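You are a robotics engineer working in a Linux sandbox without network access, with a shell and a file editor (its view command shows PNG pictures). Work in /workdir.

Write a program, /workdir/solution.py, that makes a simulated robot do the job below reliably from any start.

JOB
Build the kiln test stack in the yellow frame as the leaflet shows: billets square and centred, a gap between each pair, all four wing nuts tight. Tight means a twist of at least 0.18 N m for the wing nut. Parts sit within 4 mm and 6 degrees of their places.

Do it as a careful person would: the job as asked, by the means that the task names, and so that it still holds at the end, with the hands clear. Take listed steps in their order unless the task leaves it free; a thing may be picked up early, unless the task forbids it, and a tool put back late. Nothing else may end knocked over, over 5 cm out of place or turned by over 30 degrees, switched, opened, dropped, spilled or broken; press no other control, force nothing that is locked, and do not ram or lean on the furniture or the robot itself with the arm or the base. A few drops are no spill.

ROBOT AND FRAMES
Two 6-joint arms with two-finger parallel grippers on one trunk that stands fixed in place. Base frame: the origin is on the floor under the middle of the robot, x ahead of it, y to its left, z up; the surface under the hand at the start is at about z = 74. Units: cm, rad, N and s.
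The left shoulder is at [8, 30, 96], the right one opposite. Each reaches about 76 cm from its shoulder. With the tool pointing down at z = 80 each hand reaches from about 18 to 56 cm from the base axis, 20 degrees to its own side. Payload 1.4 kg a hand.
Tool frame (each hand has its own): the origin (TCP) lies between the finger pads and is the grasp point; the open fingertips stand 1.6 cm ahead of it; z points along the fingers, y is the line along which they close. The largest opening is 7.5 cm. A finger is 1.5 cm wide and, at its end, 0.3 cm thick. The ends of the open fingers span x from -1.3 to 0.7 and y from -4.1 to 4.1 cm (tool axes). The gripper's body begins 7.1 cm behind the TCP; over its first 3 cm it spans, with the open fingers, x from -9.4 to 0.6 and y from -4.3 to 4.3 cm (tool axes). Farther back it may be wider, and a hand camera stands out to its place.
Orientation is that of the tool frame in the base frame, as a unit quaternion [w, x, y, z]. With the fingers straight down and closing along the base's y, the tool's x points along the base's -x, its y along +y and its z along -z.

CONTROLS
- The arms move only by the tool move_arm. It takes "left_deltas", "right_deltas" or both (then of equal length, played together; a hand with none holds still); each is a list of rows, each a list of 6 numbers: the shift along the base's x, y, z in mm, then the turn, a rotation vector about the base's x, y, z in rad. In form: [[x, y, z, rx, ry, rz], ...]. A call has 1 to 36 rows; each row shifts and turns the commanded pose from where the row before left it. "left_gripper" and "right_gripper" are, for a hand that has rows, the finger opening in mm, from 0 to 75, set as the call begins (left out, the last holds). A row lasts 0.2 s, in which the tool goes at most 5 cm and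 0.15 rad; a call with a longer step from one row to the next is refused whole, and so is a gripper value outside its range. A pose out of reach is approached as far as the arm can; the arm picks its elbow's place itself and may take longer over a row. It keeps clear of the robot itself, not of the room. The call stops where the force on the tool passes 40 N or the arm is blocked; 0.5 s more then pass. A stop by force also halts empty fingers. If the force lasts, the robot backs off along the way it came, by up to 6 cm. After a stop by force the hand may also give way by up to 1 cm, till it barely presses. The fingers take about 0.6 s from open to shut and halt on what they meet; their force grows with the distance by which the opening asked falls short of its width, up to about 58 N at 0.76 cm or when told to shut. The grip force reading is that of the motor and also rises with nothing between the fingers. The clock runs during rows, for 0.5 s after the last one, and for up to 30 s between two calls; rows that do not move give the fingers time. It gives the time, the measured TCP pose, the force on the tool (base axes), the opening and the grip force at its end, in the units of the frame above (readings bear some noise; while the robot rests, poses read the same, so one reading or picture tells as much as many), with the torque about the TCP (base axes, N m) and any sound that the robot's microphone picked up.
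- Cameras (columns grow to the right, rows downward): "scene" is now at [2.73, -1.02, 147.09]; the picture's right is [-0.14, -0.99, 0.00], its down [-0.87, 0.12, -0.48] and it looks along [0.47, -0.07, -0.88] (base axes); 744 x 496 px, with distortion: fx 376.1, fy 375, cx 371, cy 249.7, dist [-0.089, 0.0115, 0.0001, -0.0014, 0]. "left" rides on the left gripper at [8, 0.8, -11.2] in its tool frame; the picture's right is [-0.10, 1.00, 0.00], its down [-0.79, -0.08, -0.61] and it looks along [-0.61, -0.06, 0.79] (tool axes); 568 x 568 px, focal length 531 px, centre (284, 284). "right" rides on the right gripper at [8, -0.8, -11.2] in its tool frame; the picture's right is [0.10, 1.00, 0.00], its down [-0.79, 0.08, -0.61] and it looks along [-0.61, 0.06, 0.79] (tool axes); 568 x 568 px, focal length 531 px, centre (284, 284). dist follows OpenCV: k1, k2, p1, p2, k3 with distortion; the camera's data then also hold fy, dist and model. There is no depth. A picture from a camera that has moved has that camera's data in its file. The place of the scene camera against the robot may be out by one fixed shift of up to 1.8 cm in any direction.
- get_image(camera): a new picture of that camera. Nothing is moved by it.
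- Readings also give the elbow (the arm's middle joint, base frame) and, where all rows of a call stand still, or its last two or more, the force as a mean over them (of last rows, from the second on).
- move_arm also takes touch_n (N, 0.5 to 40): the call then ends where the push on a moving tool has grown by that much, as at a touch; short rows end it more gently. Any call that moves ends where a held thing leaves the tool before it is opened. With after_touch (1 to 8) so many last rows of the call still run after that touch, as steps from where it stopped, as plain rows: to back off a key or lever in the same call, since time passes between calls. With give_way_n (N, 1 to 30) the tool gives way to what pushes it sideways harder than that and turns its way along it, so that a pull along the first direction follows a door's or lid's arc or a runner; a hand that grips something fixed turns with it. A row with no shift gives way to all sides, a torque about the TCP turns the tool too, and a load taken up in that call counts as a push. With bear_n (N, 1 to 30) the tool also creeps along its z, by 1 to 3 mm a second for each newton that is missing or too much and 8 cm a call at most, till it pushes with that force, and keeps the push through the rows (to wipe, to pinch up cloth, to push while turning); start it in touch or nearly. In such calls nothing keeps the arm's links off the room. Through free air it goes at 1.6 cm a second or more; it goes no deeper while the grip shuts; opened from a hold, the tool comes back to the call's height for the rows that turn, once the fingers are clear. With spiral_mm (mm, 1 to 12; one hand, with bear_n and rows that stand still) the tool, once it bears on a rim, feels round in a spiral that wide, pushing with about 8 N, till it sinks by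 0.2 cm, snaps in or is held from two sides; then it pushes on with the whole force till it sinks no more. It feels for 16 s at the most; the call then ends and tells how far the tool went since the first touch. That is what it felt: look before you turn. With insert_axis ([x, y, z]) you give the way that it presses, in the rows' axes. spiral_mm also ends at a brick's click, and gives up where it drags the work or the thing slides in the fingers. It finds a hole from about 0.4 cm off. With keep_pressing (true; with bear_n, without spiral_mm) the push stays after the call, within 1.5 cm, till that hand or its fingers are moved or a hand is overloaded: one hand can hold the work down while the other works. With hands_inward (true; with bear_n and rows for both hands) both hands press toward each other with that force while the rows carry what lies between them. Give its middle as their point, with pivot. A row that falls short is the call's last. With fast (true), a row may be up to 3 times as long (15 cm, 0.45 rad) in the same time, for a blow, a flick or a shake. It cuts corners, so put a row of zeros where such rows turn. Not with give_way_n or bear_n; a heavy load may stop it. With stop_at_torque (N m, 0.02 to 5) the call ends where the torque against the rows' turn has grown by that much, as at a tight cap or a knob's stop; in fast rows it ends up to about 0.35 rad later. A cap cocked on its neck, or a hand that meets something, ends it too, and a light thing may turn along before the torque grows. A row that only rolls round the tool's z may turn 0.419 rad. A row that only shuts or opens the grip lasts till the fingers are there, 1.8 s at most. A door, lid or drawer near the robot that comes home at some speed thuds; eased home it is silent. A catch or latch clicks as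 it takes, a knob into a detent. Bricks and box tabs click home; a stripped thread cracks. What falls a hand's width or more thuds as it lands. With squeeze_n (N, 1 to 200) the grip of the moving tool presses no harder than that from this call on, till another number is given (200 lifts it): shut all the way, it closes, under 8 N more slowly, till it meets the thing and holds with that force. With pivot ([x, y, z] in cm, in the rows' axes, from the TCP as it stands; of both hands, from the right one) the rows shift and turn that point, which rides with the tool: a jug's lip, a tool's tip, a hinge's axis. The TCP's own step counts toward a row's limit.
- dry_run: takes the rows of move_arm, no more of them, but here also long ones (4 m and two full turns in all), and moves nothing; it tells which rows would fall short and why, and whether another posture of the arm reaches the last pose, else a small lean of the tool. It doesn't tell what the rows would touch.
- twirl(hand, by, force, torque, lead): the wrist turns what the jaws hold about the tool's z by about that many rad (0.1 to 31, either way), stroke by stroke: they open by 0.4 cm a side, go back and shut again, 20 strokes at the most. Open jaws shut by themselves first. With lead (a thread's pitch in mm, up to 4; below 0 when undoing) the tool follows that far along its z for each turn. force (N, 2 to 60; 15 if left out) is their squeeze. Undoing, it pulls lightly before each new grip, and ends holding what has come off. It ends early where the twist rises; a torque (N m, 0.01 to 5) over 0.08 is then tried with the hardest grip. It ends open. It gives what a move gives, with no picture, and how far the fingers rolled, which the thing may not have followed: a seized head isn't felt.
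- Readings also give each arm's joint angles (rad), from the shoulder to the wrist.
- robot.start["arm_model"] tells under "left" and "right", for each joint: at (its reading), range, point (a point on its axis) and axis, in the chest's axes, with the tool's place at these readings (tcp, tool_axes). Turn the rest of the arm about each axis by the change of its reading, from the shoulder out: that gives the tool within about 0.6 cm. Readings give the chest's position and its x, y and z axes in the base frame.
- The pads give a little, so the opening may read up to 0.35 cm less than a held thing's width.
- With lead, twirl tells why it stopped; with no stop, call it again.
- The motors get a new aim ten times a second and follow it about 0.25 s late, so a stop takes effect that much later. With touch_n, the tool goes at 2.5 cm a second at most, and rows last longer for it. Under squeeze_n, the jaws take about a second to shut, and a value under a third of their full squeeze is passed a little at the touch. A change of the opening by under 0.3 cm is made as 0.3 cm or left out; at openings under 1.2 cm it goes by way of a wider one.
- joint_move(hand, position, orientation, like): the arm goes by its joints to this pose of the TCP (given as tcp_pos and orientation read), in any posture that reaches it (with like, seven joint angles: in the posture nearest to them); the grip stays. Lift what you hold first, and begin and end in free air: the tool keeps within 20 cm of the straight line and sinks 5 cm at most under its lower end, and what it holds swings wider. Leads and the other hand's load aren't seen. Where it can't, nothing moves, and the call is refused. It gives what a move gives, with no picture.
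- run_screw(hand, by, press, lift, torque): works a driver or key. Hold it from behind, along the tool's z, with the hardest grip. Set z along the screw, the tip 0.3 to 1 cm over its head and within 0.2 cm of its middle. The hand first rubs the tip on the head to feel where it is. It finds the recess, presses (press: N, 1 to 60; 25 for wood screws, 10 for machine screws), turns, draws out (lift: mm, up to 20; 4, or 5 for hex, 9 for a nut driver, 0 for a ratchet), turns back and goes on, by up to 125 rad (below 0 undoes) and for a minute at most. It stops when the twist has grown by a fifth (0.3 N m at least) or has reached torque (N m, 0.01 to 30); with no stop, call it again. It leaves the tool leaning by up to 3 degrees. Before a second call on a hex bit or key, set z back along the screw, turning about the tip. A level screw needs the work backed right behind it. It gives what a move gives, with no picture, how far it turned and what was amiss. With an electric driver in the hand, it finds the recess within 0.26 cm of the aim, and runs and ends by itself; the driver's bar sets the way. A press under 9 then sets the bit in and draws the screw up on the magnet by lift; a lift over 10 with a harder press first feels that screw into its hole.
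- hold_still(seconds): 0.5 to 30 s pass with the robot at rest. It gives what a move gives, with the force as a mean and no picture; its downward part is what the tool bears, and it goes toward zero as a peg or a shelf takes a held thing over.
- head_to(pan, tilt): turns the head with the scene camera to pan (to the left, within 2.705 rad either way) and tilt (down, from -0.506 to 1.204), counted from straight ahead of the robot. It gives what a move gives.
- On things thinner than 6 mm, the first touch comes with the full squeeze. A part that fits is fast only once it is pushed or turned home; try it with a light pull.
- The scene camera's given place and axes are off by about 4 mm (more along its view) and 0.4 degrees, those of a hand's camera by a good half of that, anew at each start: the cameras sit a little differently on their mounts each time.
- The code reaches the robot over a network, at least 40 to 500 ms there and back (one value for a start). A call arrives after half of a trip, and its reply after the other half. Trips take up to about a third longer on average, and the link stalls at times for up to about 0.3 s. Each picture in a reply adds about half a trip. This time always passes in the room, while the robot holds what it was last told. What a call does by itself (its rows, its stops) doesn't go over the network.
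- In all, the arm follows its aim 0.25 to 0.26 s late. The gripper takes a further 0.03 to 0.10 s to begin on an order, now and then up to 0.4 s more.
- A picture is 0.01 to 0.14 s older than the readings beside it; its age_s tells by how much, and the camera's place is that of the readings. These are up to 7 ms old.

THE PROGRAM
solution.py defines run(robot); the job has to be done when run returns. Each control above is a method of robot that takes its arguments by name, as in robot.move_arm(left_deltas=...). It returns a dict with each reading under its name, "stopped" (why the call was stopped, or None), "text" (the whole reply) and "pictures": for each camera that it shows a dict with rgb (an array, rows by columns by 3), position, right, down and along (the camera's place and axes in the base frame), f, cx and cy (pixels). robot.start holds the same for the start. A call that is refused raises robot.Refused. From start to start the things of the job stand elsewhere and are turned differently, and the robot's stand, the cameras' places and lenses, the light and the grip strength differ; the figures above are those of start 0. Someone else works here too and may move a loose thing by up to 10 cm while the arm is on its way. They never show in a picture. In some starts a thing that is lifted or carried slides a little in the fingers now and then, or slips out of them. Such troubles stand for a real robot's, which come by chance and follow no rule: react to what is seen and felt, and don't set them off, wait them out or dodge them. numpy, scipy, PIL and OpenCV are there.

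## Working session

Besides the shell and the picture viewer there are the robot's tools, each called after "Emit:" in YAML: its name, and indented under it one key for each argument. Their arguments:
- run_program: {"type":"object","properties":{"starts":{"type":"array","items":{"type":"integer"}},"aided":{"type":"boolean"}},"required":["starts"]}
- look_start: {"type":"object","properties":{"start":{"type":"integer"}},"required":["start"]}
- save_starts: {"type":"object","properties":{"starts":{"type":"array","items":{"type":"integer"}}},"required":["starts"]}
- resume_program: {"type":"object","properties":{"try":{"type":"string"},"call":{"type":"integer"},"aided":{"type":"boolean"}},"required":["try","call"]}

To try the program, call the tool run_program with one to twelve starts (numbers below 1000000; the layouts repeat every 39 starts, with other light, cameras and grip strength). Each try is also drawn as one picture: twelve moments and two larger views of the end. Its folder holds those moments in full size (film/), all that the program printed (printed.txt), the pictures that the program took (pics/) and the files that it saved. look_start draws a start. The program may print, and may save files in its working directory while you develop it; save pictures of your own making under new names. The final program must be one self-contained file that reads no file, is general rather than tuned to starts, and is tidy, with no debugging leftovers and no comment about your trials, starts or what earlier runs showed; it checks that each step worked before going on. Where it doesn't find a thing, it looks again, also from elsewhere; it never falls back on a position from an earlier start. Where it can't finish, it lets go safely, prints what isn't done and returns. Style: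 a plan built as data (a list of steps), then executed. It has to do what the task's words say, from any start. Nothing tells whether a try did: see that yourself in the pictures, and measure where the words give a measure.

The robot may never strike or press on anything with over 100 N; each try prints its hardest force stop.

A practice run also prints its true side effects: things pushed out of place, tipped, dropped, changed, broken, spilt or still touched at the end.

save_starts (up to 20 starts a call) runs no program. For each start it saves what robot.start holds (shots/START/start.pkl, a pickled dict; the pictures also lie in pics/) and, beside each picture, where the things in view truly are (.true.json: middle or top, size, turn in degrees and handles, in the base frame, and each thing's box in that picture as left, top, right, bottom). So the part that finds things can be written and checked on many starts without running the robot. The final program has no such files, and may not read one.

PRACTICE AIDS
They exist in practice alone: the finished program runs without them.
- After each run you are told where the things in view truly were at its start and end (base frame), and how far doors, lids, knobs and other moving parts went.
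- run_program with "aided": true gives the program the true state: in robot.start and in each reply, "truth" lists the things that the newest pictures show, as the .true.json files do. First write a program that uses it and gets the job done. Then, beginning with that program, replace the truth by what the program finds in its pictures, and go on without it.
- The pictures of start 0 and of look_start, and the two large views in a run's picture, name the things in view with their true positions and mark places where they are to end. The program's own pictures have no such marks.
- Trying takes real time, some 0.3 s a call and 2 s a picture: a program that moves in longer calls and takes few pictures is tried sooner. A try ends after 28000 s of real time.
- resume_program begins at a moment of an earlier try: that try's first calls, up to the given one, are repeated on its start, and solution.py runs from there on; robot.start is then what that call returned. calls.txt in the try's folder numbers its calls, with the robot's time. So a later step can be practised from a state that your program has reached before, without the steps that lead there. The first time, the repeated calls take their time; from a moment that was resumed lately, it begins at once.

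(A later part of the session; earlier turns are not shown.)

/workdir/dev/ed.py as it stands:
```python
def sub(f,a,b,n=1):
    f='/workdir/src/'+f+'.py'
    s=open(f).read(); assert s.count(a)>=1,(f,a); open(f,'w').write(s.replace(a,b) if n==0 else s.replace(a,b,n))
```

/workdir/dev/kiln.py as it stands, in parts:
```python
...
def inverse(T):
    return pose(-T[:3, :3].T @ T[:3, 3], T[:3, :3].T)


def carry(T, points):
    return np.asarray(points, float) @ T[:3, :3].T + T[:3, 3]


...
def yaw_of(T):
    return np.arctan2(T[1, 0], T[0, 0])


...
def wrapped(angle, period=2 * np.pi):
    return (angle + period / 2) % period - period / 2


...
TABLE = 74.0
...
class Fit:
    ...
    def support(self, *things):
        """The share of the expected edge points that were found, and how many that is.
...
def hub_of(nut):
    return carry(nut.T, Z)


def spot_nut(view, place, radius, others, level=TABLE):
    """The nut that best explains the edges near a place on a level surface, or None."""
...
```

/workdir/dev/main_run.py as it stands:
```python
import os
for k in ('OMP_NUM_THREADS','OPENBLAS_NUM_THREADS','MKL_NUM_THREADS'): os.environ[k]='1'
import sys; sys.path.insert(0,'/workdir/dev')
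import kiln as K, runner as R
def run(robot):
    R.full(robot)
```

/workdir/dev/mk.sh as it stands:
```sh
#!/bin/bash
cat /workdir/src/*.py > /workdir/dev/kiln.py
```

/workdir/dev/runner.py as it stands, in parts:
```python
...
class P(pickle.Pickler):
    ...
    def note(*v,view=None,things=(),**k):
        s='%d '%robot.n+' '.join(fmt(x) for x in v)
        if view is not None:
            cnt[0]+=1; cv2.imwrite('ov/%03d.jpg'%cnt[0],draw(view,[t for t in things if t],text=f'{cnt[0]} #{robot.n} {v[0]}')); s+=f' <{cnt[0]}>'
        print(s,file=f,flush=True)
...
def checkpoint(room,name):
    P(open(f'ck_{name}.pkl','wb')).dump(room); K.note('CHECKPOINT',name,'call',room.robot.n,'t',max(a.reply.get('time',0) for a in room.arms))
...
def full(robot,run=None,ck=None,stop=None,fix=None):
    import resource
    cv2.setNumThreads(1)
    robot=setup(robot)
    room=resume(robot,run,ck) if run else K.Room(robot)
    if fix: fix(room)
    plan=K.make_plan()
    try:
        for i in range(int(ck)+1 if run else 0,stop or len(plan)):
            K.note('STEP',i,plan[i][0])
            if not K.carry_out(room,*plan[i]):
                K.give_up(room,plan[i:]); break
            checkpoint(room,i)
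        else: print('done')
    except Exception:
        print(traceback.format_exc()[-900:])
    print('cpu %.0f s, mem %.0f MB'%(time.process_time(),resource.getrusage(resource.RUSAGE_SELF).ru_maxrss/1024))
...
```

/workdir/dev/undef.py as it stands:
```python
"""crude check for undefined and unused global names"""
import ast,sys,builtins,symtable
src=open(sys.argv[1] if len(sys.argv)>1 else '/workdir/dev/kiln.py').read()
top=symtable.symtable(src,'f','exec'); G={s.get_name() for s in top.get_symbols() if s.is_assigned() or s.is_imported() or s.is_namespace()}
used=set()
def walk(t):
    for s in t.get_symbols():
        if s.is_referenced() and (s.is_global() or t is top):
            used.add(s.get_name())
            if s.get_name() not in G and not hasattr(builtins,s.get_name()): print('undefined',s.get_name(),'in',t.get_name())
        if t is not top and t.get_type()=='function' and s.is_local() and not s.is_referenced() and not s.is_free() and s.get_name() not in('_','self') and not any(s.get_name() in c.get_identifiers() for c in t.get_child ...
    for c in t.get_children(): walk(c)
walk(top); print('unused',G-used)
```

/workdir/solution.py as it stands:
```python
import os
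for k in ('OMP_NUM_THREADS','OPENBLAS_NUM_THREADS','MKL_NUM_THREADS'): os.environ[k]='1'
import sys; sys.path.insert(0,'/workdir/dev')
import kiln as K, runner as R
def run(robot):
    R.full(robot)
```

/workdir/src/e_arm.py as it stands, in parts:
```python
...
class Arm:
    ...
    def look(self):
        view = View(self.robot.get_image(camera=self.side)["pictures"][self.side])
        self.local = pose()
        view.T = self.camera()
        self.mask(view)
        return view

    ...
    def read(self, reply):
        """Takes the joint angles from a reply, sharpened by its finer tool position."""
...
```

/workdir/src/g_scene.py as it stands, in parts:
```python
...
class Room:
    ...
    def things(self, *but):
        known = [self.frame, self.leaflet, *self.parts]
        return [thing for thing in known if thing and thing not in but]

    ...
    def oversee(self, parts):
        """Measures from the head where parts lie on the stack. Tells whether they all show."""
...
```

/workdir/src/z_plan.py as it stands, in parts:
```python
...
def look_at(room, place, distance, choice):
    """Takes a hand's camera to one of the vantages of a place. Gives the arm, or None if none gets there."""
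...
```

```bash
cd /workdir/dev; cat > e2.py <<'E'
from ed import sub
sub('j_nuts','def spot_nut(view, place, radius, others, level=TABLE):','def spot_nut(view, place, radius, others, level=TABLE, needed=0.66):')
sub('j_nuts','fit.support()[0] > 0.66 and','fit.support()[0] > needed and')
sub('z_plan','''    """Looks for a wing nut that has dropped on the stack or on the frame's plate."""''','''    """Looks for a wing nut that has dropped on the stack or on the frame's plate, and makes sure from close by."""''')
sub('z_plan','''            if nut:
                return room.parts.append(nut)
''','''            closer = nut and look_at(room, hub_of(nut), 21, 1)
            nut = closer and spot_nut(room.look(closer), hub_of(nut), 1.5, room.things(), level, 0.75)
            if nut:
                return room.parts.append(nut)
''')
E
python3 e2.py; bash mk.sh; cat >> runner.py <<'E'
def audit(room,i):
    import copy
    F=room.frame.T
    ps=sorted([p for p in room.parts if p.placed and p.kind in('blue','bar')],key=lambda p:(p.kind,round(p.T[0,3]/3),p.T[1,3]))
    keep=[p.T for p in ps]
    n=K.note; K.note=lambda *a,**k:None
    try: ok=room.oversee(ps)
    finally: K.note=n
    K.note('AUDIT',i,ok,*[np.r_[K.carry(K.inverse(F),p.T[:3,3])[:2],np.degrees(K.wrapped(K.yaw_of(p.T)-K.yaw_of(F),np.pi/2))] for p in ps])
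    for p,T in zip(ps,keep): p.T=T
E
python3 - <<'E'
s=open('/workdir/dev/runner.py').read()
s=s.replace("            checkpoint(room,i)\n","            if i in (13,15,23,24,25,26,28): audit(room,i)\n            checkpoint(room,i)\n")
open('/workdir/dev/runner.py','w').write(s)
E
python3 undef.py; cd ..; cp dev/main_run.py solution.py
```

```text
unused local values in note
unused local more in note
unused local x in billet_shape
unused local y in billet_shape
unused local side in nut_shape
unused local eye in outline
unused local step in outline
unused local here in pixel_motion
unused local .0 in genexpr
unused local .0 in genexpr
unused local spacing in edges
unused local .0 in genexpr
unused local .0 in genexpr
unused local .0 in genexpr
unused local .0 in genexpr
unused local looks in candidates
unused local pixels in candidates
unused local seen in candidates
unused local free in candidates
unused local .0 in genexpr
unused local .0 in genexpr
unused local known in cover_colours
unused local .0 in genexpr
unused local opening in hand_outlines
unused local sign in hand_outlines
unused local here in camera_jacobian
unused local rows in settle
unused local error in settle
unused local across in part_spheres
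unused local .0 in genexpr
unused local but in things
unused local kind in loose
unused local kind in placed_at
unused local goal in placed_at
unused local .0 in genexpr
unused local .0 in genexpr
unused local view in search
unused local guessers in search
unused local place in search
unused local radius in search
unused local before in search
unused local .0 in genexpr
unused local .0 in genexpr
unused local .0 in genexpr
unused local .0 in genexpr
unused local heights in access
unused local T in access
unused local room in place_options
unused local arm in place_options
unused local grips in place_options
unused local rise in place_options
unused local .0 in genexpr
unused local part in all_picks
unused local poses in stretch
unused local grip in stretch
unused local goal in bring_nearer
unused local .0 in genexpr
unused local .0 in genexpr
unused local goal in rod_approach
unused local goal in plan_nut
unused local .0 in genexpr
unused local facing in plan_wrench
unused local .0 in genexpr
unused local .0 in genexpr
unused local .0 in genexpr
unused local kind in get_ready
unused local kind in clear_hands
unused local z in make_plan
unused {'strip_shape', 'billet_shape', 'run'}
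```

Emit:
run_program:
  starts: [219,220,221,222,223,224,225,226,227,228,229,230]

```text
start 219: the program ran to its end; ended at 2274 s after 1133 calls; force stops 0; side effects: none; picture: runs/044_start219/film.png
truly, at the start (base frame, cm): red-ended billet middle [37.8, 12.9, 75.5], turned 5.0 degrees; red-ended billet middle [38.1, -31.9, 75.5], turned 6.0 degrees; drilled sticker middle [55.3, 25.7, 74.8], turned 4.0 degrees; drilled sticker middle [52.3, -32.1, 74.8], turned 3.0 degrees; green-ended billet middle [37.3, -23.8, 75.2], turned -2.0 degrees; green-ended billet middle [38.5, 30.2, 75.2], turned 5.0 degrees; drilled sticker middle [64.8, 32.3, 74.8], turned 5.0 degrees; drilled sticker middle [63.2, -41.8, 74.8], turned -146.0 degrees; blue-ended billet middle [38.7, 22.6, 74.9], turned 0.0 degrees; blue-ended billet middle [38.5, -40.0, 74.9], turned 2.0 degrees; clamp bar middle [57.1, -9.6, 74.9], turned 3.0 degrees; clamp bar middle [63.4, -9.8, 74.9], turned -6.0 degrees; wing nut middle [36.3, 39.6, 75.1], turned -42.0 degrees; wing nut middle [48.6, 42.6, 75.1], turned -21.0 degrees; wing nut middle [34.3, -52.2, 75.1], turned -47.0 degrees; wing nut middle [44.0, -51.4, 74.8], turned 89.0 degrees
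truly, at the end (base frame, cm): red-ended billet middle [39.4, -5.0, 78.1], turned -90.0 degrees; red-ended billet middle [46.8, -4.9, 78.1], turned 90.0 degrees; drilled sticker middle [43.0, 2.0, 80.4], turned 89.0 degrees; drilled sticker middle [43.0, -11.9, 80.4], turned -90.0 degrees; green-ended billet middle [46.6, -5.0, 82.4], turned 90.0 degrees; green-ended billet middle [39.3, -4.9, 82.3], turned -90.0 degrees; drilled sticker middle [42.9, -12.1, 84.3], turned 90.0 degrees; drilled sticker middle [42.9, 2.0, 84.3], turned -90.0 degrees; blue-ended billet middle [46.8, -5.0, 86.0], turned -90.0 degrees; blue-ended billet middle [39.3, -5.3, 86.0], turned 90.0 degrees; clamp bar middle [42.9, 1.9, 87.8], turned -90.0 degrees; clamp bar middle [43.1, -12.0, 87.8], turned -90.0 degrees; wing nut middle [51.2, 2.0, 89.8], turned 153.0 degrees; wing nut middle [34.8, 2.0, 89.8], turned -42.0 degrees; wing nut middle [34.8, -12.0, 89.8], turned -102.0 degrees; wing nut middle [51.2, -12.0, 89.9], turned 115.0 degrees
done
cpu 130 s, mem 304 MB

start 220: the program ran to its end; ended at 2307 s after 1051 calls; force stops 0; side effects: none; picture: runs/044_start220/film.png
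truly, at the start (base frame, cm): red-ended billet middle [31.3, -2.0, 75.5], turned -6.0 degrees; red-ended billet middle [35.9, -45.7, 75.5], turned -4.0 degrees; drilled sticker middle [46.7, 3.8, 74.8], turned -1.0 degrees; drilled sticker middle [48.3, -32.7, 74.8], turned -89.0 degrees; green-ended billet middle [33.5, -38.0, 75.2], turned 1.0 degrees; green-ended billet middle [31.7, 14.4, 75.2], turned 1.0 degrees; drilled sticker middle [57.9, 17.4, 74.8], turned 171.0 degrees; drilled sticker middle [49.9, -52.4, 74.8], turned -5.0 degrees; blue-ended billet middle [33.0, 6.2, 74.9], turned 2.0 degrees; blue-ended billet middle [32.5, -55.3, 74.9], turned -1.0 degrees; clamp bar middle [52.8, -16.4, 74.9], turned -1.0 degrees; clamp bar middle [60.1, -5.9, 74.9], turned -4.0 degrees; wing nut middle [32.7, 25.3, 75.1], turned -29.0 degrees; wing nut middle [46.7, 20.0, 75.1], turned -11.0 degrees; wing nut middle [28.1, -64.0, 74.8], turned 49.0 degrees; wing nut middle [44.4, -67.1, 74.8], turned 119.0 degrees
truly, at the end (base frame, cm): red-ended billet middle [34.4, -20.1, 78.1], turned 90.0 degrees; red-ended billet middle [41.6, -20.2, 78.1], turned 90.0 degrees; drilled sticker middle [38.0, -13.1, 84.4], turned 90.0 degrees; drilled sticker middle [37.9, -27.0, 80.4], turned -90.0 degrees; green-ended billet middle [41.7, -20.0, 82.4], turned 90.0 degrees; green-ended billet middle [34.5, -20.1, 82.4], turned 90.0 degrees; drilled sticker middle [38.1, -27.0, 84.4], turned -90.0 degrees; drilled sticker middle [38.1, -13.0, 80.4], turned 90.0 degrees; blue-ended billet middle [34.3, -20.0, 86.0], turned 90.0 degrees; blue-ended billet middle [41.6, -20.2, 86.1], turned 90.0 degrees; clamp bar middle [38.0, -13.1, 87.8], turned -90.0 degrees;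 clamp bar middle [38.1, -27.1, 87.9], turned 90.0 degrees; wing nut middle [46.2, -13.0, 89.9], turned -67.0 degrees; wing nut middle [29.8, -27.0, 89.8], turned -2.0 degrees; wing nut middle [29.8, -13.0, 89.8], turned -83.0 degrees; wing nut middle [46.2, -27.0, 89.9], turned -165.0 degrees
set on a wing nut: no loose wing nut is in sight
set on a wing nut: no loose wing nut is in sight
done
cpu 154 s, mem 307 MB

start 221: the program ran to its end; ended at 2908 s after 1185 calls; force stops 0; side effects: none; picture: runs/044_start221/film.png
truly, at the start (base frame, cm): red-ended billet middle [45.8, 12.3, 75.5], turned 1.0 degrees; red-ended billet middle [43.8, -30.5, 75.5], turned -2.0 degrees; drilled sticker middle [68.5, 24.5, 74.8], turned -172.0 degrees; drilled sticker middle [57.6, -57.4, 74.8], turned 81.0 degrees; green-ended billet middle [50.6, -21.9, 75.2], turned -1.0 degrees; green-ended billet middle [44.1, 30.1, 75.2], turned -4.0 degrees; drilled sticker middle [59.0, 26.8, 74.8], turned 8.0 degrees; drilled sticker middle [75.8, -36.4, 74.8], turned -178.0 degrees; blue-ended billet middle [42.4, 21.7, 74.9], turned -1.0 degrees; blue-ended billet middle [43.7, -38.3, 74.9], turned 5.0 degrees; clamp bar middle [62.1, -4.9, 74.9], turned -2.0 degrees; clamp bar middle [67.4, -13.9, 74.9], turned 0.0 degrees; wing nut middle [32.6, 38.7, 74.8], turned 90.0 degrees; wing nut middle [38.8, 40.1, 74.8], turned 42.0 degrees; wing nut middle [38.3, -49.0, 74.8], turned 89.0 degrees; wing nut middle [44.7, -50.3, 74.8], turned -143.0 degrees
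truly, at the end (base frame, cm): red-ended billet middle [44.3, -5.1, 78.1], turned -90.0 degrees; drilled sticker middle [48.1, 1.9, 84.4], turned -90.0 degrees; drilled sticker middle [48.0, 2.1, 80.4], turned 90.0 degrees; green-ended billet middle [51.6, -5.2, 82.4], turned 90.0 degrees; green-ended billet middle [44.3, -5.2, 82.4], turned -90.0 degrees; drilled sticker middle [48.0, -12.1, 80.4], turned 90.0 degrees; drilled sticker middle [48.1, -12.0, 84.3], turned -90.0 degrees; blue-ended billet middle [44.2, -5.1, 86.0], turned -90.0 degrees; blue-ended billet middle [51.7, -5.1, 86.1], turned 90.0 degrees; clamp bar middle [48.0, -12.1, 87.8], turned -90.0 degrees; clamp bar middle [48.0, 1.9, 87.9], turned -90.0 degrees; wing nut middle [39.8, 2.0, 89.8], turned -93.0 degrees; wing nut middle [56.2, 2.0, 89.9], turned -82.0 degrees; wing nut middle [39.8, -12.0, 89.8], turned -41.0 degrees; wing nut middle [56.2, -12.0, 89.9], turned 111.0 degrees
thread on a bar: no loose bar is in sight
thread on a bar: the bar isn't where it was
done
cpu 200 s, mem 372 MB

start 222: the program ran to its end; ended at 2288 s after 1004 calls; force stops 1, the hardest at 40 N; side effects: none; picture: runs/044_start222/film.png
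truly, at the start (base frame, cm): red-ended billet middle [34.8, 16.5, 75.5], turned 2.0 degrees; red-ended billet middle [34.1, -26.7, 75.5], turned -6.0 degrees; drilled sticker middle [49.2, 30.1, 74.8], turned 8.0 degrees; drilled sticker middle [52.0, -29.2, 74.8], turned -11.0 degrees; green-ended billet middle [34.7, -18.2, 75.2], turned -3.0 degrees; green-ended billet middle [34.7, 34.9, 75.2], turned -2.0 degrees; drilled sticker middle [60.5, 34.2, 74.8], turned -34.0 degrees; drilled sticker middle [36.2, -49.8, 74.8], turned -77.0 degrees; blue-ended billet middle [32.2, 25.5, 74.9], turned -3.0 degrees; blue-ended billet middle [31.7, -34.9, 74.9], turned 0.0 degrees; clamp bar middle [53.2, -0.2, 74.9], turned 2.0 degrees; clamp bar middle [58.6, -0.7, 74.9], turned -2.0 degrees; wing nut middle [34.8, 41.7, 74.8], turned 175.0 degrees; wing nut middle [40.5, 43.6, 74.8], turned 88.0 degrees; wing nut middle [28.0, -40.3, 74.8], turned -179.0 degrees; wing nut middle [50.8, -44.9, 75.1], turned -43.0 degrees
truly, at the end (base frame, cm): red-ended billet middle [34.2, 0.0, 78.1], turned -90.0 degrees; red-ended billet middle [41.9, 0.1, 78.1], turned 90.0 degrees; drilled sticker middle [38.0, 7.0, 80.4], turned -90.0 degrees; drilled sticker middle [37.9, -6.9, 80.4], turned -90.0 degrees; green-ended billet middle [41.7, -0.1, 82.4], turned 90.0 degrees; green-ended billet middle [34.3, -0.2, 82.3], turned -90.0 degrees; drilled sticker middle [38.1, -7.0, 84.3], turned -90.0 degrees; drilled sticker middle [38.0, 7.0, 84.3], turned -90.0 degrees; blue-ended billet middle [34.3, -0.1, 86.0], turned -90.0 degrees; blue-ended billet middle [41.7, -0.2, 86.0], turned 90.0 degrees; clamp bar middle [37.9, 6.9, 87.8], turned -90.0 degrees; clamp bar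 middle [38.0, -7.1, 87.8], turned -90.0 degrees; wing nut middle [46.2, 7.0, 89.8], turned -5.0 degrees; wing nut middle [29.8, 7.0, 89.8], turned -27.0 degrees; wing nut middle [29.8, -7.0, 89.8], turned -51.0 degrees; wing nut middle [46.2, -7.0, 89.9], turned -62.0 degrees
thread on a sticker: the sticker sticks on the rods
set on a wing nut: the nut slipped out of the fingers
set on a wing nut: the nut slipped out of the fingers
done
cpu 124 s, mem 315 MB

start 223: the program ran to its end; ended at 1923 s after 916 calls; force stops 0; side effects: none; picture: runs/044_start223/film.png
truly, at the start (base frame, cm): red-ended billet middle [29.5, 12.1, 75.5], turned -1.0 degrees; red-ended billet middle [26.3, -32.5, 75.5], turned -1.0 degrees; drilled sticker middle [51.7, 29.3, 74.8], turned -178.0 degrees; drilled sticker middle [43.7, -32.8, 74.8], turned 0.0 degrees; green-ended billet middle [27.8, -24.8, 75.2], turned 1.0 degrees; green-ended billet middle [35.4, 30.5, 75.2], turned 0.0 degrees; drilled sticker middle [46.9, 46.4, 74.8], turned 178.0 degrees; drilled sticker middle [52.2, -25.5, 74.8], turned 25.0 degrees; blue-ended billet middle [31.0, 19.9, 74.9], turned 1.0 degrees; blue-ended billet middle [28.5, -40.5, 74.9], turned 3.0 degrees; clamp bar middle [46.4, -3.5, 74.9], turned 1.0 degrees; clamp bar middle [54.5, -4.0, 74.9], turned 12.0 degrees; wing nut middle [35.3, 41.6, 75.1], turned -3.0 degrees; wing nut middle [21.5, 40.8, 75.1], turned -11.0 degrees; wing nut middle [26.2, -46.7, 75.1], turned -15.0 degrees; wing nut middle [41.4, -51.6, 75.1], turned -12.0 degrees
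truly, at the end (base frame, cm): red-ended billet middle [29.2, -5.1, 78.1], turned 90.0 degrees; drilled sticker middle [32.9, 2.0, 80.4], turned 90.0 degrees; drilled sticker middle [33.1, 2.0, 84.4], turned 90.0 degrees; green-ended billet middle [29.3, -4.9, 82.4], turned 90.0 degrees; green-ended billet middle [36.8, -5.0, 82.4], turned -90.0 degrees; drilled sticker middle [33.0, -12.0, 84.4], turned 90.0 degrees; drilled sticker middle [33.0, -12.1, 80.4], turned 90.0 degrees; blue-ended billet middle [36.7, -4.9, 86.1], turned -90.0 degrees; blue-ended billet middle [29.3, -5.1, 86.0], turned 90.0 degrees; clamp bar middle [32.9, -12.1, 87.8], turned -90.0 degrees; clamp bar middle [32.9, 2.1, 87.9], turned 90.0 degrees; wing nut middle [41.2, 2.0, 89.9], turned -62.0 degrees; wing nut middle [24.8, 2.0, 89.8], turned -128.0 degrees; wing nut middle [41.2, -12.0, 89.9], turned 150.0 degrees; wing nut middle [24.8, -12.0, 89.8], turned -91.0 degrees
thread on a bar: the bar isn't where it was
done
cpu 97 s, mem 284 MB

start 224: the program ran to its end; ended at 2241 s after 1008 calls; force stops 0; side effects: none; picture: runs/044_start224/film.png
truly, at the start (base frame, cm): red-ended billet middle [34.0, 7.0, 75.5], turned 1.0 degrees; red-ended billet middle [31.9, -36.7, 75.5], turned -1.0 degrees; drilled sticker middle [48.0, 13.3, 74.8], turned -3.0 degrees; drilled sticker middle [46.5, -41.3, 74.8], turned 11.0 degrees; green-ended billet middle [34.0, -26.8, 75.2], turned 2.0 degrees; green-ended billet middle [34.6, 24.4, 75.2], turned 5.0 degrees; drilled sticker middle [57.6, 22.1, 74.8], turned 159.0 degrees; drilled sticker middle [60.5, -43.8, 74.8], turned 23.0 degrees; blue-ended billet middle [33.7, 15.8, 74.9], turned 4.0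 degrees; blue-ended billet middle [30.1, -44.1, 74.9], turned 1.0 degrees; clamp bar middle [53.0, -2.9, 74.9], turned -3.0 degrees; clamp bar middle [57.9, -16.6, 74.9], turned 177.0 degrees; wing nut middle [28.4, 36.7, 75.1], turned -29.0 degrees; wing nut middle [38.6, 34.3, 74.8], turned 104.0 degrees; wing nut middle [32.8, -57.0, 74.8], turned 90.0 degrees; wing nut middle [39.4, -58.6, 74.8], turned -167.0 degrees
truly, at the end (base frame, cm): red-ended billet middle [34.4, -10.0, 78.1], turned -90.0 degrees; red-ended billet middle [41.5, -10.1, 78.1], turned 90.0 degrees; drilled sticker middle [38.1, -3.1, 84.4], turned 90.0 degrees; drilled sticker middle [38.0, -2.9, 80.4], turned 90.0 degrees; green-ended billet middle [34.4, -10.0, 82.4], turned 90.0 degrees; green-ended billet middle [41.8, -10.1, 82.4], turned -90.0 degrees; drilled sticker middle [38.0, -17.1, 84.3], turned 90.0 degrees; drilled sticker middle [38.1, -17.0, 80.4], turned 90.0 degrees; blue-ended billet middle [41.7, -9.9, 86.1], turned -90.0 degrees; blue-ended billet middle [34.3, -10.0, 86.0], turned 90.0 degrees; clamp bar middle [38.0, -3.1, 87.9], turned 90.0 degrees; clamp bar middle [38.0, -17.1, 87.8], turned 90.0 degrees; wing nut middle [29.8, -3.0, 89.9], turned 153.0 degrees; wing nut middle [46.2, -3.0, 89.9], turned 55.0 degrees; wing nut middle [46.2, -17.0, 89.9], turned 108.0 degrees; wing nut middle [29.8, -17.0, 89.8], turned -103.0 degrees
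lay a green billet: the green isn't where it was
thread on a sticker: the rods are out of reach with this grip
done
cpu 114 s, mem 285 MB

start 225: the program ran to its end; ended at 2238 s after 857 calls; force stops 0; side effects: none; picture: runs/044_start225/film.png
truly, at the start (base frame, cm): red-ended billet middle [27.4, 13.5, 75.5], turned 1.0 degrees; red-ended billet middle [27.0, -31.8, 75.5], turned 5.0 degrees; drilled sticker middle [42.3, 36.3, 74.8], turned 3.0 degrees; drilled sticker middle [41.1, -29.7, 74.8], turned 0.0 degrees; green-ended billet middle [25.2, -22.5, 75.2], turned 0.0 degrees; green-ended billet middle [25.2, 28.7, 75.2], turned -1.0 degrees; drilled sticker middle [59.4, 28.8, 74.8], turned -99.0 degrees; drilled sticker middle [58.5, -36.1, 74.8], turned 31.0 degrees; blue-ended billet middle [28.5, 21.5, 74.9], turned -2.0 degrees; blue-ended billet middle [27.5, -39.8, 74.9], turned 0.0 degrees; clamp bar middle [47.4, -11.8, 74.9], turned 0.0 degrees; clamp bar middle [52.1, -13.9, 74.9], turned 177.0 degrees; wing nut middle [23.0, 37.9, 75.1], turned -30.0 degrees; wing nut middle [35.6, 36.7, 75.1], turned -30.0 degrees; wing nut middle [29.4, -52.4, 75.1], turned -26.0 degrees; wing nut middle [47.3, -34.3, 74.8], turned -82.0 degrees
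truly, at the end (base frame, cm): red-ended billet middle [29.3, -5.0, 78.1], turned 90.0 degrees; drilled sticker middle [33.0, 2.0, 84.4], turned -90.0 degrees; drilled sticker middle [33.1, 2.0, 80.4], turned -90.0 degrees; green-ended billet middle [29.2, -4.9, 82.4], turned 90.0 degrees; green-ended billet middle [36.6, -4.8, 82.4], turned -90.0 degrees; drilled sticker middle [33.1, -11.9, 84.4], turned -90.0 degrees; drilled sticker middle [33.0, -12.1, 80.4], turned 90.0 degrees; blue-ended billet middle [36.7, -4.9, 86.1], turned -90.0 degrees; blue-ended billet middle [29.2, -4.9, 86.1], turned 90.0 degrees; clamp bar middle [32.9, -12.0, 87.9], turned -90.0 degrees; clamp bar middle [32.9, 1.9, 87.9], turned 90.0 degrees; wing nut middle [22.8, 38.0, 75.1], turned -32.0 degrees; wing nut middle [41.2, 2.0, 90.0], turned 135.0 degrees; wing nut middle [41.2, -12.0, 89.9], turned 43.0 degrees; wing nut middle [24.8, 2.0, 90.0], turned 24.0 degrees; steel tray middle [30.0, 86.0, 75.2], turned -90.0 degrees
lay a red billet: there is no room for the fingers at the red
lay a red billet: the red isn't where it was
lay a red billet: the blue isn't where it was
lay a green billet: the green isn't where it was
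set on a wing nut: the nut isn't where it was
set on a wing nut: the nut isn't where it was
set on a wing nut: the nut isn't where it was
set on a wing nut: the nut isn't where it was
set on a wing nut: the nut isn't where it was
set on a wing nut: the nut isn't where it was
set on a wing nut: the nut isn't where it was
set on a wing nut: the nut isn't where it was
set on a wing nut: the wing nut can't be taken as it lies
set on a wing nut: the wing nut can't be taken as it lies
set on a wing nut: the wing nut can't be taken as it lies
set on a wing nut: the wing nut can't be taken as it lies
set on a wing nut: the wing nut can't be taken as it lies
set on a wing nut: the wing nut can't be taken as it lies
set on a wing nut: the wing nut can't be taken as it lies
set on a wing nut: the wing nut can't be taken as it lies
Not done: set on a wing nut, and the 6 steps after it.
cpu 337 s, mem 332 MB

start 226: the program ran to its end; ended at 2286 s after 1068 calls; force stops 0; side effects: none; picture: runs/044_start226/film.png
truly, at the start (base frame, cm): red-ended billet middle [51.2, 2.1, 75.5], turned 5.0 degrees; red-ended billet middle [35.9, -40.4, 75.5], turned -1.0 degrees; drilled sticker middle [61.6, 26.8, 74.8], turned 129.0 degrees; drilled sticker middle [51.2, -46.4, 74.8], turned 8.0 degrees; green-ended billet middle [36.4, -31.3, 75.2], turned -2.0 degrees; green-ended billet middle [41.2, 21.6, 75.2], turned -4.0 degrees; drilled sticker middle [64.7, 13.4, 74.8], turned 80.0 degrees; drilled sticker middle [57.9, -47.6, 74.8], turned -1.0 degrees; blue-ended billet middle [42.7, 12.6, 74.9], turned 6.0 degrees; blue-ended billet middle [36.9, -50.7, 74.9], turned 3.0 degrees; clamp bar middle [57.1, -18.5, 74.9], turned -10.0 degrees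; clamp bar middle [66.8, -9.4, 74.9], turned 0.0 degrees; wing nut middle [36.1, 32.0, 74.8], turned -23.0 degrees; wing nut middle [48.5, 32.6, 75.1], turned 11.0 degrees; wing nut middle [47.0, -63.0, 75.1], turned 20.0 degrees; wing nut middle [37.8, -62.5, 75.1], turned -39.0 degrees
truly, at the end (base frame, cm): red-ended billet middle [39.2, -14.9, 78.1], turned -90.0 degrees; red-ended billet middle [46.6, -15.1, 78.1], turned 90.0 degrees; drilled sticker middle [43.1, -8.1, 84.4], turned 90.0 degrees; drilled sticker middle [42.9, -8.1, 80.4], turned 90.0 degrees; green-ended billet middle [46.7, -15.1, 82.4], turned 91.0 degrees; green-ended billet middle [39.4, -15.1, 82.4], turned -90.0 degrees; drilled sticker middle [43.1, -22.1, 84.3], turned 90.0 degrees; drilled sticker middle [43.0, -22.0, 80.4], turned 90.0 degrees; blue-ended billet middle [39.4, -15.1, 86.0], turned -90.0 degrees; blue-ended billet middle [46.8, -15.2, 86.1], turned 90.0 degrees; clamp bar middle [43.0, -8.1, 87.9], turned -90.0 degrees; clamp bar middle [43.0, -22.1, 87.8], turned 90.0 degrees; wing nut middle [34.8, -8.0, 89.8], turned 167.0 degrees; wing nut middle [51.2, -8.0, 89.9], turned -40.0 degrees; wing nut middle [51.2, -22.0, 89.9], turned 101.0 degrees; wing nut middle [34.8, -22.0, 89.8], turned -62.0 degrees
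done
cpu 114 s, mem 302 MB

start 227: the program ran to its end; ended at 2579 s after 1122 calls; force stops 0; side effects: none; picture: runs/044_start227/film.png
truly, at the start (base frame, cm): red-ended billet middle [41.0, 2.6, 75.5], turned 3.0 degrees; red-ended billet middle [37.6, -41.3, 75.5], turned -3.0 degrees; drilled sticker middle [64.2, 12.3, 74.8], turned 175.0 degrees; drilled sticker middle [53.4, -42.1, 74.8], turned -5.0 degrees; green-ended billet middle [38.1, -33.4, 75.2], turned 1.0 degrees; green-ended billet middle [38.1, 20.1, 75.2], turned 2.0 degrees; drilled sticker middle [57.4, 16.3, 74.8], turned -8.0 degrees; drilled sticker middle [62.8, -45.6, 74.8], turned -159.0 degrees; blue-ended billet middle [36.8, 11.5, 74.9], turned -8.0 degrees; blue-ended billet middle [38.5, -50.4, 74.9], turned 7.0 degrees; clamp bar middle [57.1, -13.1, 74.9], turned -3.0 degrees; clamp bar middle [64.7, -22.6, 74.9], turned 2.0 degrees; wing nut middle [35.8, 30.3, 74.8], turned -63.0 degrees; wing nut middle [47.1, 29.2, 75.1], turned -20.0 degrees; wing nut middle [33.3, -59.9, 75.1], turned 2.0 degrees; wing nut middle [50.4, -59.5, 75.1], turned -4.0 degrees
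truly, at the end (base frame, cm): red-ended billet middle [39.2, -15.1, 78.1], turned -90.0 degrees; red-ended billet middle [46.7, -15.1, 78.1], turned 90.0 degrees; drilled sticker middle [43.0, -22.1, 84.3], turned -90.0 degrees; drilled sticker middle [43.1, -8.0, 80.4], turned 90.0 degrees; green-ended billet middle [46.7, -15.0, 82.4], turned 90.0 degrees; green-ended billet middle [39.4, -15.1, 82.4], turned -90.0 degrees; drilled sticker middle [43.0, -8.1, 84.4], turned 90.0 degrees; drilled sticker middle [42.9, -21.9, 80.4], turned -90.0 degrees; blue-ended billet middle [39.4, -15.1, 86.0], turned -90.0 degrees; blue-ended billet middle [46.7, -15.1, 86.1], turned 90.0 degrees; clamp bar middle [43.0, -8.0, 87.8], turned -90.0 degrees; clamp bar middle [43.0, -22.1, 87.8], turned -90.0 degrees; wing nut middle [34.8, -8.0, 89.8], turned -78.0 degrees; wing nut middle [51.2, -8.0, 89.9], turned 117.0 degrees; wing nut middle [34.8, -22.0, 89.8], turned -38.0 degrees; wing nut middle [51.2, -22.0, 89.9], turned 101.0 degrees
thread on a sticker: the sticker slipped out of the fingers
thread on a sticker: the sticker isn't where it was
set on a wing nut: the nut slipped out of the fingers
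done
cpu 145 s, mem 312 MB

start 228: the program ran to its end; ended at 2325 s after 1162 calls; force stops 0; side effects: none; picture: runs/044_start228/film.png
truly, at the start (base frame, cm): red-ended billet middle [38.7, 7.0, 75.5], turned 1.0 degrees; red-ended billet middle [36.2, -37.0, 75.5], turned 5.0 degrees; drilled sticker middle [52.0, 16.1, 74.8], turned 4.0 degrees; drilled sticker middle [62.5, -38.6, 74.8], turned 15.0 degrees; green-ended billet middle [45.8, -28.4, 75.2], turned 3.0 degrees; green-ended billet middle [35.0, 24.5, 75.2], turned -4.0 degrees; drilled sticker middle [60.9, 18.3, 74.8], turned 0.0 degrees; drilled sticker middle [52.7, -45.4, 74.8], turned 4.0 degrees; blue-ended billet middle [36.0, 15.5, 74.9], turned 8.0 degrees; blue-ended billet middle [38.5, -45.0, 74.9], turned 2.0 degrees; clamp bar middle [57.6, -5.5, 74.9], turned 7.0 degrees; clamp bar middle [66.1, -11.8, 74.9], turned -3.0 degrees; wing nut middle [29.5, 35.7, 75.1], turned -33.0 degrees; wing nut middle [39.6, 33.8, 75.1], turned 8.0 degrees; wing nut middle [31.4, -51.4, 75.1], turned -29.0 degrees; wing nut middle [38.4, -55.6, 74.8], turned -101.0 degrees
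truly, at the end (base frame, cm): red-ended billet middle [39.2, -9.9, 78.1], turned -90.0 degrees; red-ended billet middle [46.6, -10.2, 78.1], turned 90.0 degrees; drilled sticker middle [42.9, -2.9, 80.4], turned 90.0 degrees; drilled sticker middle [43.1, -3.1, 84.4], turned 90.0 degrees; green-ended billet middle [47.0, -10.0, 82.4], turned 90.0 degrees; green-ended billet middle [39.4, -10.1, 82.4], turned -89.0 degrees; drilled sticker middle [43.0, -17.1, 84.3], turned 90.0 degrees; drilled sticker middle [43.1, -17.0, 80.4], turned 90.0 degrees; blue-ended billet middle [39.5, -10.1, 86.0], turned -90.0 degrees; blue-ended billet middle [46.8, -10.2, 86.1], turned 90.0 degrees; clamp bar middle [43.1, -3.1, 87.9], turned 90.0 degrees; clamp bar middle [43.0, -17.1, 87.8], turned -90.0 degrees; wing nut middle [51.2, -3.0, 89.9], turned -111.0 degrees; wing nut middle [34.8, -3.0, 89.8], turned 66.0 degrees; wing nut middle [51.2, -17.0, 89.9], turned 106.0 degrees; wing nut middle [34.8, -17.0, 89.8], turned -54.0 degrees
set on a wing nut: the wing nut doesn't go over its rod
done
cpu 128 s, mem 299 MB

start 229: the program ran to its end; ended at 1880 s after 886 calls; force stops 0; side effects: none; picture: runs/044_start229/film.png
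truly, at the start (base frame, cm): red-ended billet middle [30.5, 8.7, 75.5], turned -1.0 degrees; red-ended billet middle [34.1, -36.1, 75.5], turned -4.0 degrees; drilled sticker middle [49.0, 16.1, 74.8], turned -3.0 degrees; drilled sticker middle [48.5, -39.9, 74.8], turned -7.0 degrees; green-ended billet middle [30.9, -27.1, 75.2], turned 3.0 degrees; green-ended billet middle [35.0, 24.7, 75.2], turned 2.0 degrees; drilled sticker middle [54.8, 18.9, 74.8], turned 2.0 degrees; drilled sticker middle [57.9, -26.3, 74.8], turned -178.0 degrees; blue-ended billet middle [30.1, 15.7, 74.9], turned -1.0 degrees; blue-ended billet middle [32.3, -45.5, 74.9], turned -7.0 degrees; clamp bar middle [51.8, -10.4, 74.9], turned -4.0 degrees; clamp bar middle [60.0, -3.0, 74.9], turned 170.0 degrees; wing nut middle [35.2, 39.5, 74.8], turned -25.0 degrees; wing nut middle [31.8, 30.7, 75.1], turned -14.0 degrees; wing nut middle [32.0, -56.4, 75.1], turned 16.0 degrees; wing nut middle [54.3, -48.1, 74.8], turned 70.0 degrees
truly, at the end (base frame, cm): red-ended billet middle [34.1, -10.1, 78.1], turned 90.0 degrees; red-ended billet middle [41.5, -10.1, 78.1], turned 90.0 degrees; drilled sticker middle [37.9, -2.9, 84.4], turned 90.0 degrees; drilled sticker middle [38.0, -17.0, 80.4], turned -90.0 degrees; green-ended billet middle [41.7, -9.9, 82.4], turned 90.0 degrees; green-ended billet middle [34.4, -10.0, 82.4], turned -90.0 degrees; drilled sticker middle [37.9, -2.9, 80.4], turned 90.0 degrees; drilled sticker middle [37.9, -17.0, 84.4], turned -90.0 degrees; blue-ended billet middle [34.3, -9.9, 86.0], turned -90.0 degrees; blue-ended billet middle [41.8, -10.1, 86.1], turned 90.0 degrees; clamp bar middle [37.9, -3.1, 87.8], turned -90.0 degrees; clamp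 bar middle [37.9, -17.1, 87.9], turned 90.0 degrees; wing nut middle [29.8, -3.0, 89.8], turned -179.0 degrees; wing nut middle [46.2, -3.0, 89.9], turned -131.0 degrees; wing nut middle [29.8, -17.0, 89.8], turned -5.0 degrees; wing nut middle [46.2, -17.0, 89.9], turned -146.0 degrees
done
cpu 102 s, mem 285 MB

start 230: the program ran to its end; ended at 2173 s after 940 calls; force stops 0; side effects: none; picture: runs/044_start230/film.png
truly, at the start (base frame, cm): red-ended billet middle [34.2, 22.8, 75.5], turned -4.0 degrees; red-ended billet middle [30.9, -22.5, 75.5], turned 2.0 degrees; drilled sticker middle [48.2, 29.7, 74.8], turned 6.0 degrees; drilled sticker middle [47.2, -26.7, 74.8], turned 2.0 degrees; green-ended billet middle [31.5, -13.8, 75.2], turned 0.0 degrees; green-ended billet middle [31.4, 38.9, 75.2], turned -2.0 degrees; drilled sticker middle [60.0, 31.1, 74.8], turned -4.0 degrees; drilled sticker middle [66.1, -21.5, 74.8], turned -109.0 degrees; blue-ended billet middle [31.3, 30.7, 74.9], turned 0.0 degrees; blue-ended billet middle [32.9, -30.4, 74.9], turned 1.0 degrees; clamp bar middle [52.2, 7.2, 74.9], turned -4.0 degrees; clamp bar middle [59.8, -0.2, 74.9], turned -175.0 degrees; wing nut middle [22.2, 46.8, 75.1], turned -20.0 degrees; wing nut middle [35.1, 49.4, 75.1], turned 17.0 degrees; wing nut middle [29.2, -42.2, 74.8], turned -77.0 degrees; wing nut middle [36.7, -38.5, 74.8], turned 60.0 degrees
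truly, at the end (base frame, cm): red-ended billet middle [34.4, 5.2, 78.1], turned 90.0 degrees; drilled sticker middle [38.0, 11.9, 80.4], turned -90.0 degrees; drilled sticker middle [37.9, -1.9, 80.4], turned -90.0 degrees; green-ended billet middle [34.3, 5.0, 82.3], turned -90.0 degrees; green-ended billet middle [41.6, 5.0, 82.4], turned -90.0 degrees; drilled sticker middle [38.0, -2.1, 84.3], turned -90.0 degrees; drilled sticker middle [38.1, 11.9, 84.3], turned -90.0 degrees; blue-ended billet middle [41.6, 4.9, 86.0], turned -90.0 degrees; blue-ended billet middle [34.3, 5.0, 86.0], turned 90.0 degrees; clamp bar middle [37.9, 12.0, 87.8], turned -90.0 degrees; clamp bar middle [37.9, -2.1, 87.8], turned 90.0 degrees; wing nut middle [29.8, 12.0, 89.8], turned -20.0 degrees; wing nut middle [46.2, 12.0, 89.9], turned -113.0 degrees; wing nut middle [29.8, -2.0, 89.8], turned -24.0 degrees; wing nut middle [46.2, -2.0, 89.9], turned 124.0 degrees
done
cpu 102 s, mem 288 MB
```

```bash
cd /workdir/runs; cat > ../dev/nt.sh <<'E'
#!/bin/bash
# nt.sh RUN from to
awk -v a=$2 -v b=$3 '$1>=a && $1<=b' /workdir/runs/$1*/notes.txt | grep -v -E "^[0-9]+ (candidate|scene|settle|fit|turned|on rod) " | cut -c1-${4:-170}
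E
chmod +x ../dev/nt.sh; grep -n -E "STEP|TROUBLE" 044_start225/notes.txt | tail -32 | cut -c1-110
```

```text
512:299 STEP 7 lay a green billet
546:333 STEP 8 true up the green billets
553:336 STEP 9 thread on a sticker
576:360 STEP 10 thread on a sticker
596:382 STEP 11 lay a blue billet
615:399 STEP 12 lay a blue billet
648:439 STEP 13 true up the blue billets
677:466 STEP 14 thread on a bar
699:495 STEP 15 thread on a bar
723:519 STEP 16 set on a wing nut
744:541 STEP 17 run down a wing nut
773:579 STEP 18 set on a wing nut
780:584 TROUBLE set on a wing nut the nut isn't where it was
791:595 TROUBLE set on a wing nut the nut isn't where it was
844:658 STEP 19 run down a wing nut
873:689 STEP 20 set on a wing nut
877:691 TROUBLE set on a wing nut the nut isn't where it was
889:702 TROUBLE set on a wing nut the nut isn't where it was
907:719 TROUBLE set on a wing nut the nut isn't where it was
928:742 TROUBLE set on a wing nut the nut isn't where it was
964:781 STEP 21 run down a wing nut
995:819 STEP 22 set on a wing nut
999:821 TROUBLE set on a wing nut the nut isn't where it was
1008:830 TROUBLE set on a wing nut the nut isn't where it was
1023:846 TROUBLE set on a wing nut the wing nut can't be taken as it lies
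1026:851 TROUBLE set on a wing nut the wing nut can't be taken as it lies
1029:852 TROUBLE set on a wing nut the wing nut can't be taken as it lies
1032:853 TROUBLE set on a wing nut the wing nut can't be taken as it lies
1035:854 TROUBLE set on a wing nut the wing nut can't be taken as it lies
1038:855 TROUBLE set on a wing nut the wing nut can't be taken as it lies
1041:856 TROUBLE set on a wing nut the wing nut can't be taken as it lies
1044:857 TROUBLE set on a wing nut the wing nut can't be taken as it lies
```

```bash
cd /workdir/runs; grep -h AUDIT 044_start2{19,20,21,22,26,28}/notes.txt | cut -c1-140
```

```text
405 AUDIT 13 True [-3.67 -0.20 -0.04] [3.76 0.02 0.02]
467 AUDIT 15 True [0.08 -6.84 -0.08] [-0.06 7.03 0.15] [-3.67 -0.22 0.01] [3.75 0.02 -0.00]
870 AUDIT 23 True [0.06 -6.85 -0.13] [-0.03 6.97 -0.20] [-3.68 -0.24 -0.04] [3.74 0.00 0.02]
925 AUDIT 24 True [0.04 -6.95 0.44] [-0.07 6.93 -0.11] [-3.72 -0.33 -0.05] [3.73 -0.02 -0.01]
994 AUDIT 25 True [0.05 -6.98 -0.28] [-0.02 6.93 -0.14] [-3.69 -0.32 -0.18] [3.75 -0.09 -0.22]
1059 AUDIT 26 True [0.02 -6.95 -0.24] [-0.08 6.95 0.06] [-3.73 -0.31 0.02] [3.71 -0.06 -0.09]
1133 AUDIT 28 True [0.02 -6.95 -0.26] [-0.07 6.93 -0.17] [-3.74 -0.31 0.01] [3.70 -0.08 -0.04]
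392 AUDIT 13 True [-3.68 0.06 -0.05] [3.59 -0.12 0.26]
455 AUDIT 15 True [0.13 -7.01 -0.00] [0.00 7.06 0.04] [-3.69 0.04 -0.10] [3.59 -0.12 0.29]
849 AUDIT 23 True [0.11 -7.01 -0.03] [-0.03 7.06 0.02] [-3.71 0.04 -0.12] [3.57 -0.12 0.28]
900 AUDIT 24 True [0.09 -7.09 0.26] [-0.08 6.96 0.29] [-3.73 -0.06 -0.02] [3.56 -0.19 0.39]
934 AUDIT 25 True [0.11 -7.14 -0.12] [0.04 6.91 -0.14] [-3.68 -0.08 -0.35] [3.60 -0.26 0.03]
991 AUDIT 26 True [0.11 -7.14 -0.06] [0.01 6.93 -0.05] [-3.71 -0.08 -0.23] [3.58 -0.25 0.20]
1051 AUDIT 28 True [0.10 -7.14 -0.04] [0.04 6.90 -0.29] [-3.70 -0.08 -0.25] [3.58 -0.26 0.18]
343 AUDIT 13 True [-3.83 -0.06 0.04] [3.67 -0.07 0.23]
496 AUDIT 15 True [-0.08 -7.04 0.13] [-0.04 6.87 0.03] [-3.82 -0.08 0.09] [3.67 -0.07 0.29]
991 AUDIT 23 True [-0.10 -7.04 0.07] [-0.03 6.87 -0.04] [-3.84 -0.08 0.11] [3.65 -0.07 0.29]
1042 AUDIT 24 True [0.04 -7.06 0.37] [-0.02 6.88 -0.03] [-3.79 -0.15 0.44] [3.73 -0.08 0.53]
1113 AUDIT 25 True [0.04 -7.10 0.05] [0.00 6.88 0.00] [-3.78 -0.17 0.32] [3.72 -0.12 0.27]
1163 AUDIT 26 True [0.04 -7.10 0.09] [-0.02 6.89 0.07] [-3.78 -0.17 0.30] [3.71 -0.12 0.34]
1185 AUDIT 28 True [0.05 -7.10 0.09] [-0.03 6.88 -0.07] [-3.78 -0.17 0.33] [3.71 -0.12 0.35]
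307 AUDIT 13 True [-3.78 -0.04 -0.16] [3.68 -0.19 -0.09]
377 AUDIT 15 True [-0.03 -6.99 0.49] [-0.08 7.05 0.25] [-3.79 -0.04 -0.13] [3.66 -0.18 -0.07]
777 AUDIT 23 True [-0.04 -7.06 -0.40] [-0.06 7.01 0.08] [-3.80 -0.05 -0.20] [3.65 -0.19 -0.13]
831 AUDIT 24 True [-0.07 -7.11 -0.29] [-0.04 6.98 0.03] [-3.79 -0.11 -0.22] [3.67 -0.24 -0.17]
872 AUDIT 25 True [-0.03 -7.10 -0.26] [-0.02 6.94 0.10] [-3.78 -0.10 -0.33] [3.66 -0.24 -0.29]
933 AUDIT 26 True [-0.04 -7.11 -0.29] [-0.06 6.95 0.57] [-3.81 -0.12 -0.06] [3.64 -0.25 -0.10]
1004 AUDIT 28 True [-0.05 -7.10 -0.29] [-0.07 6.91 0.13] [-3.82 -0.12 -0.13] [3.63 -0.26 -0.09]
396 AUDIT 13 True [-3.72 0.11 -0.03] [3.67 -0.05 0.19]
527 AUDIT 15 True [-0.14 -6.93 0.14] [-0.13 7.05 -0.22] [-3.72 0.08 -0.06] [3.65 -0.05 0.17]
850 AUDIT 23 True [-0.07 -6.93 0.13] [-0.17 7.05 -0.18] [-3.77 0.08 -0.07] [3.59 -0.05 0.15]
908 AUDIT 24 True [0.00 -7.04 0.46] [-0.11 6.95 0.14] [-3.70 -0.09 0.15] [3.70 -0.11 0.35]
951 AUDIT 25 True [-0.00 -7.09 0.22] [-0.06 6.90 -0.06] [-3.70 -0.08 -0.11] [3.68 -0.17 0.11]
999 AUDIT 26 True [0.00 -7.09 0.21] [-0.04 6.91 -0.06] [-3.69 -0.09 -0.10] [3.69 -0.17 0.13]
1068 AUDIT 28 True [-0.01 -7.09 0.23] [-0.04 6.89 -0.29] [-3.69 -0.01 -0.15] [3.69 -0.17 0.14]
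318 AUDIT 13 True [-3.65 0.03 0.07] [3.72 -0.09 -0.00]
399 AUDIT 15 True [-0.03 -6.96 -0.04] [-0.06 6.97 -0.17] [-3.64 0.04 0.14] [3.72 -0.08 -0.02]
895 AUDIT 23 True [-0.09 -6.97 -0.00] [0.12 7.01 -0.77] [-3.66 0.04 0.11] [3.69 -0.09 -0.08]
953 AUDIT 24 True [-0.00 -7.03 0.48] [0.12 6.96 -0.29] [-3.61 -0.04 0.29] [3.79 -0.13 0.10]
1030 AUDIT 25 True [0.01 -7.07 0.04] [0.13 6.94 -0.24] [-3.56 -0.05 0.04] [3.80 -0.19 -0.07]
1091 AUDIT 26 True [0.01 -7.07 0.09] [0.12 6.96 -0.10] [-3.57 -0.05 0.18] [3.80 -0.17 -0.03]
1162 AUDIT 28 True [0.02 -7.06 0.06] [0.12 6.95 -0.27] [-3.56 -0.04 0.14] [3.80 -0.16 -0.06]
```

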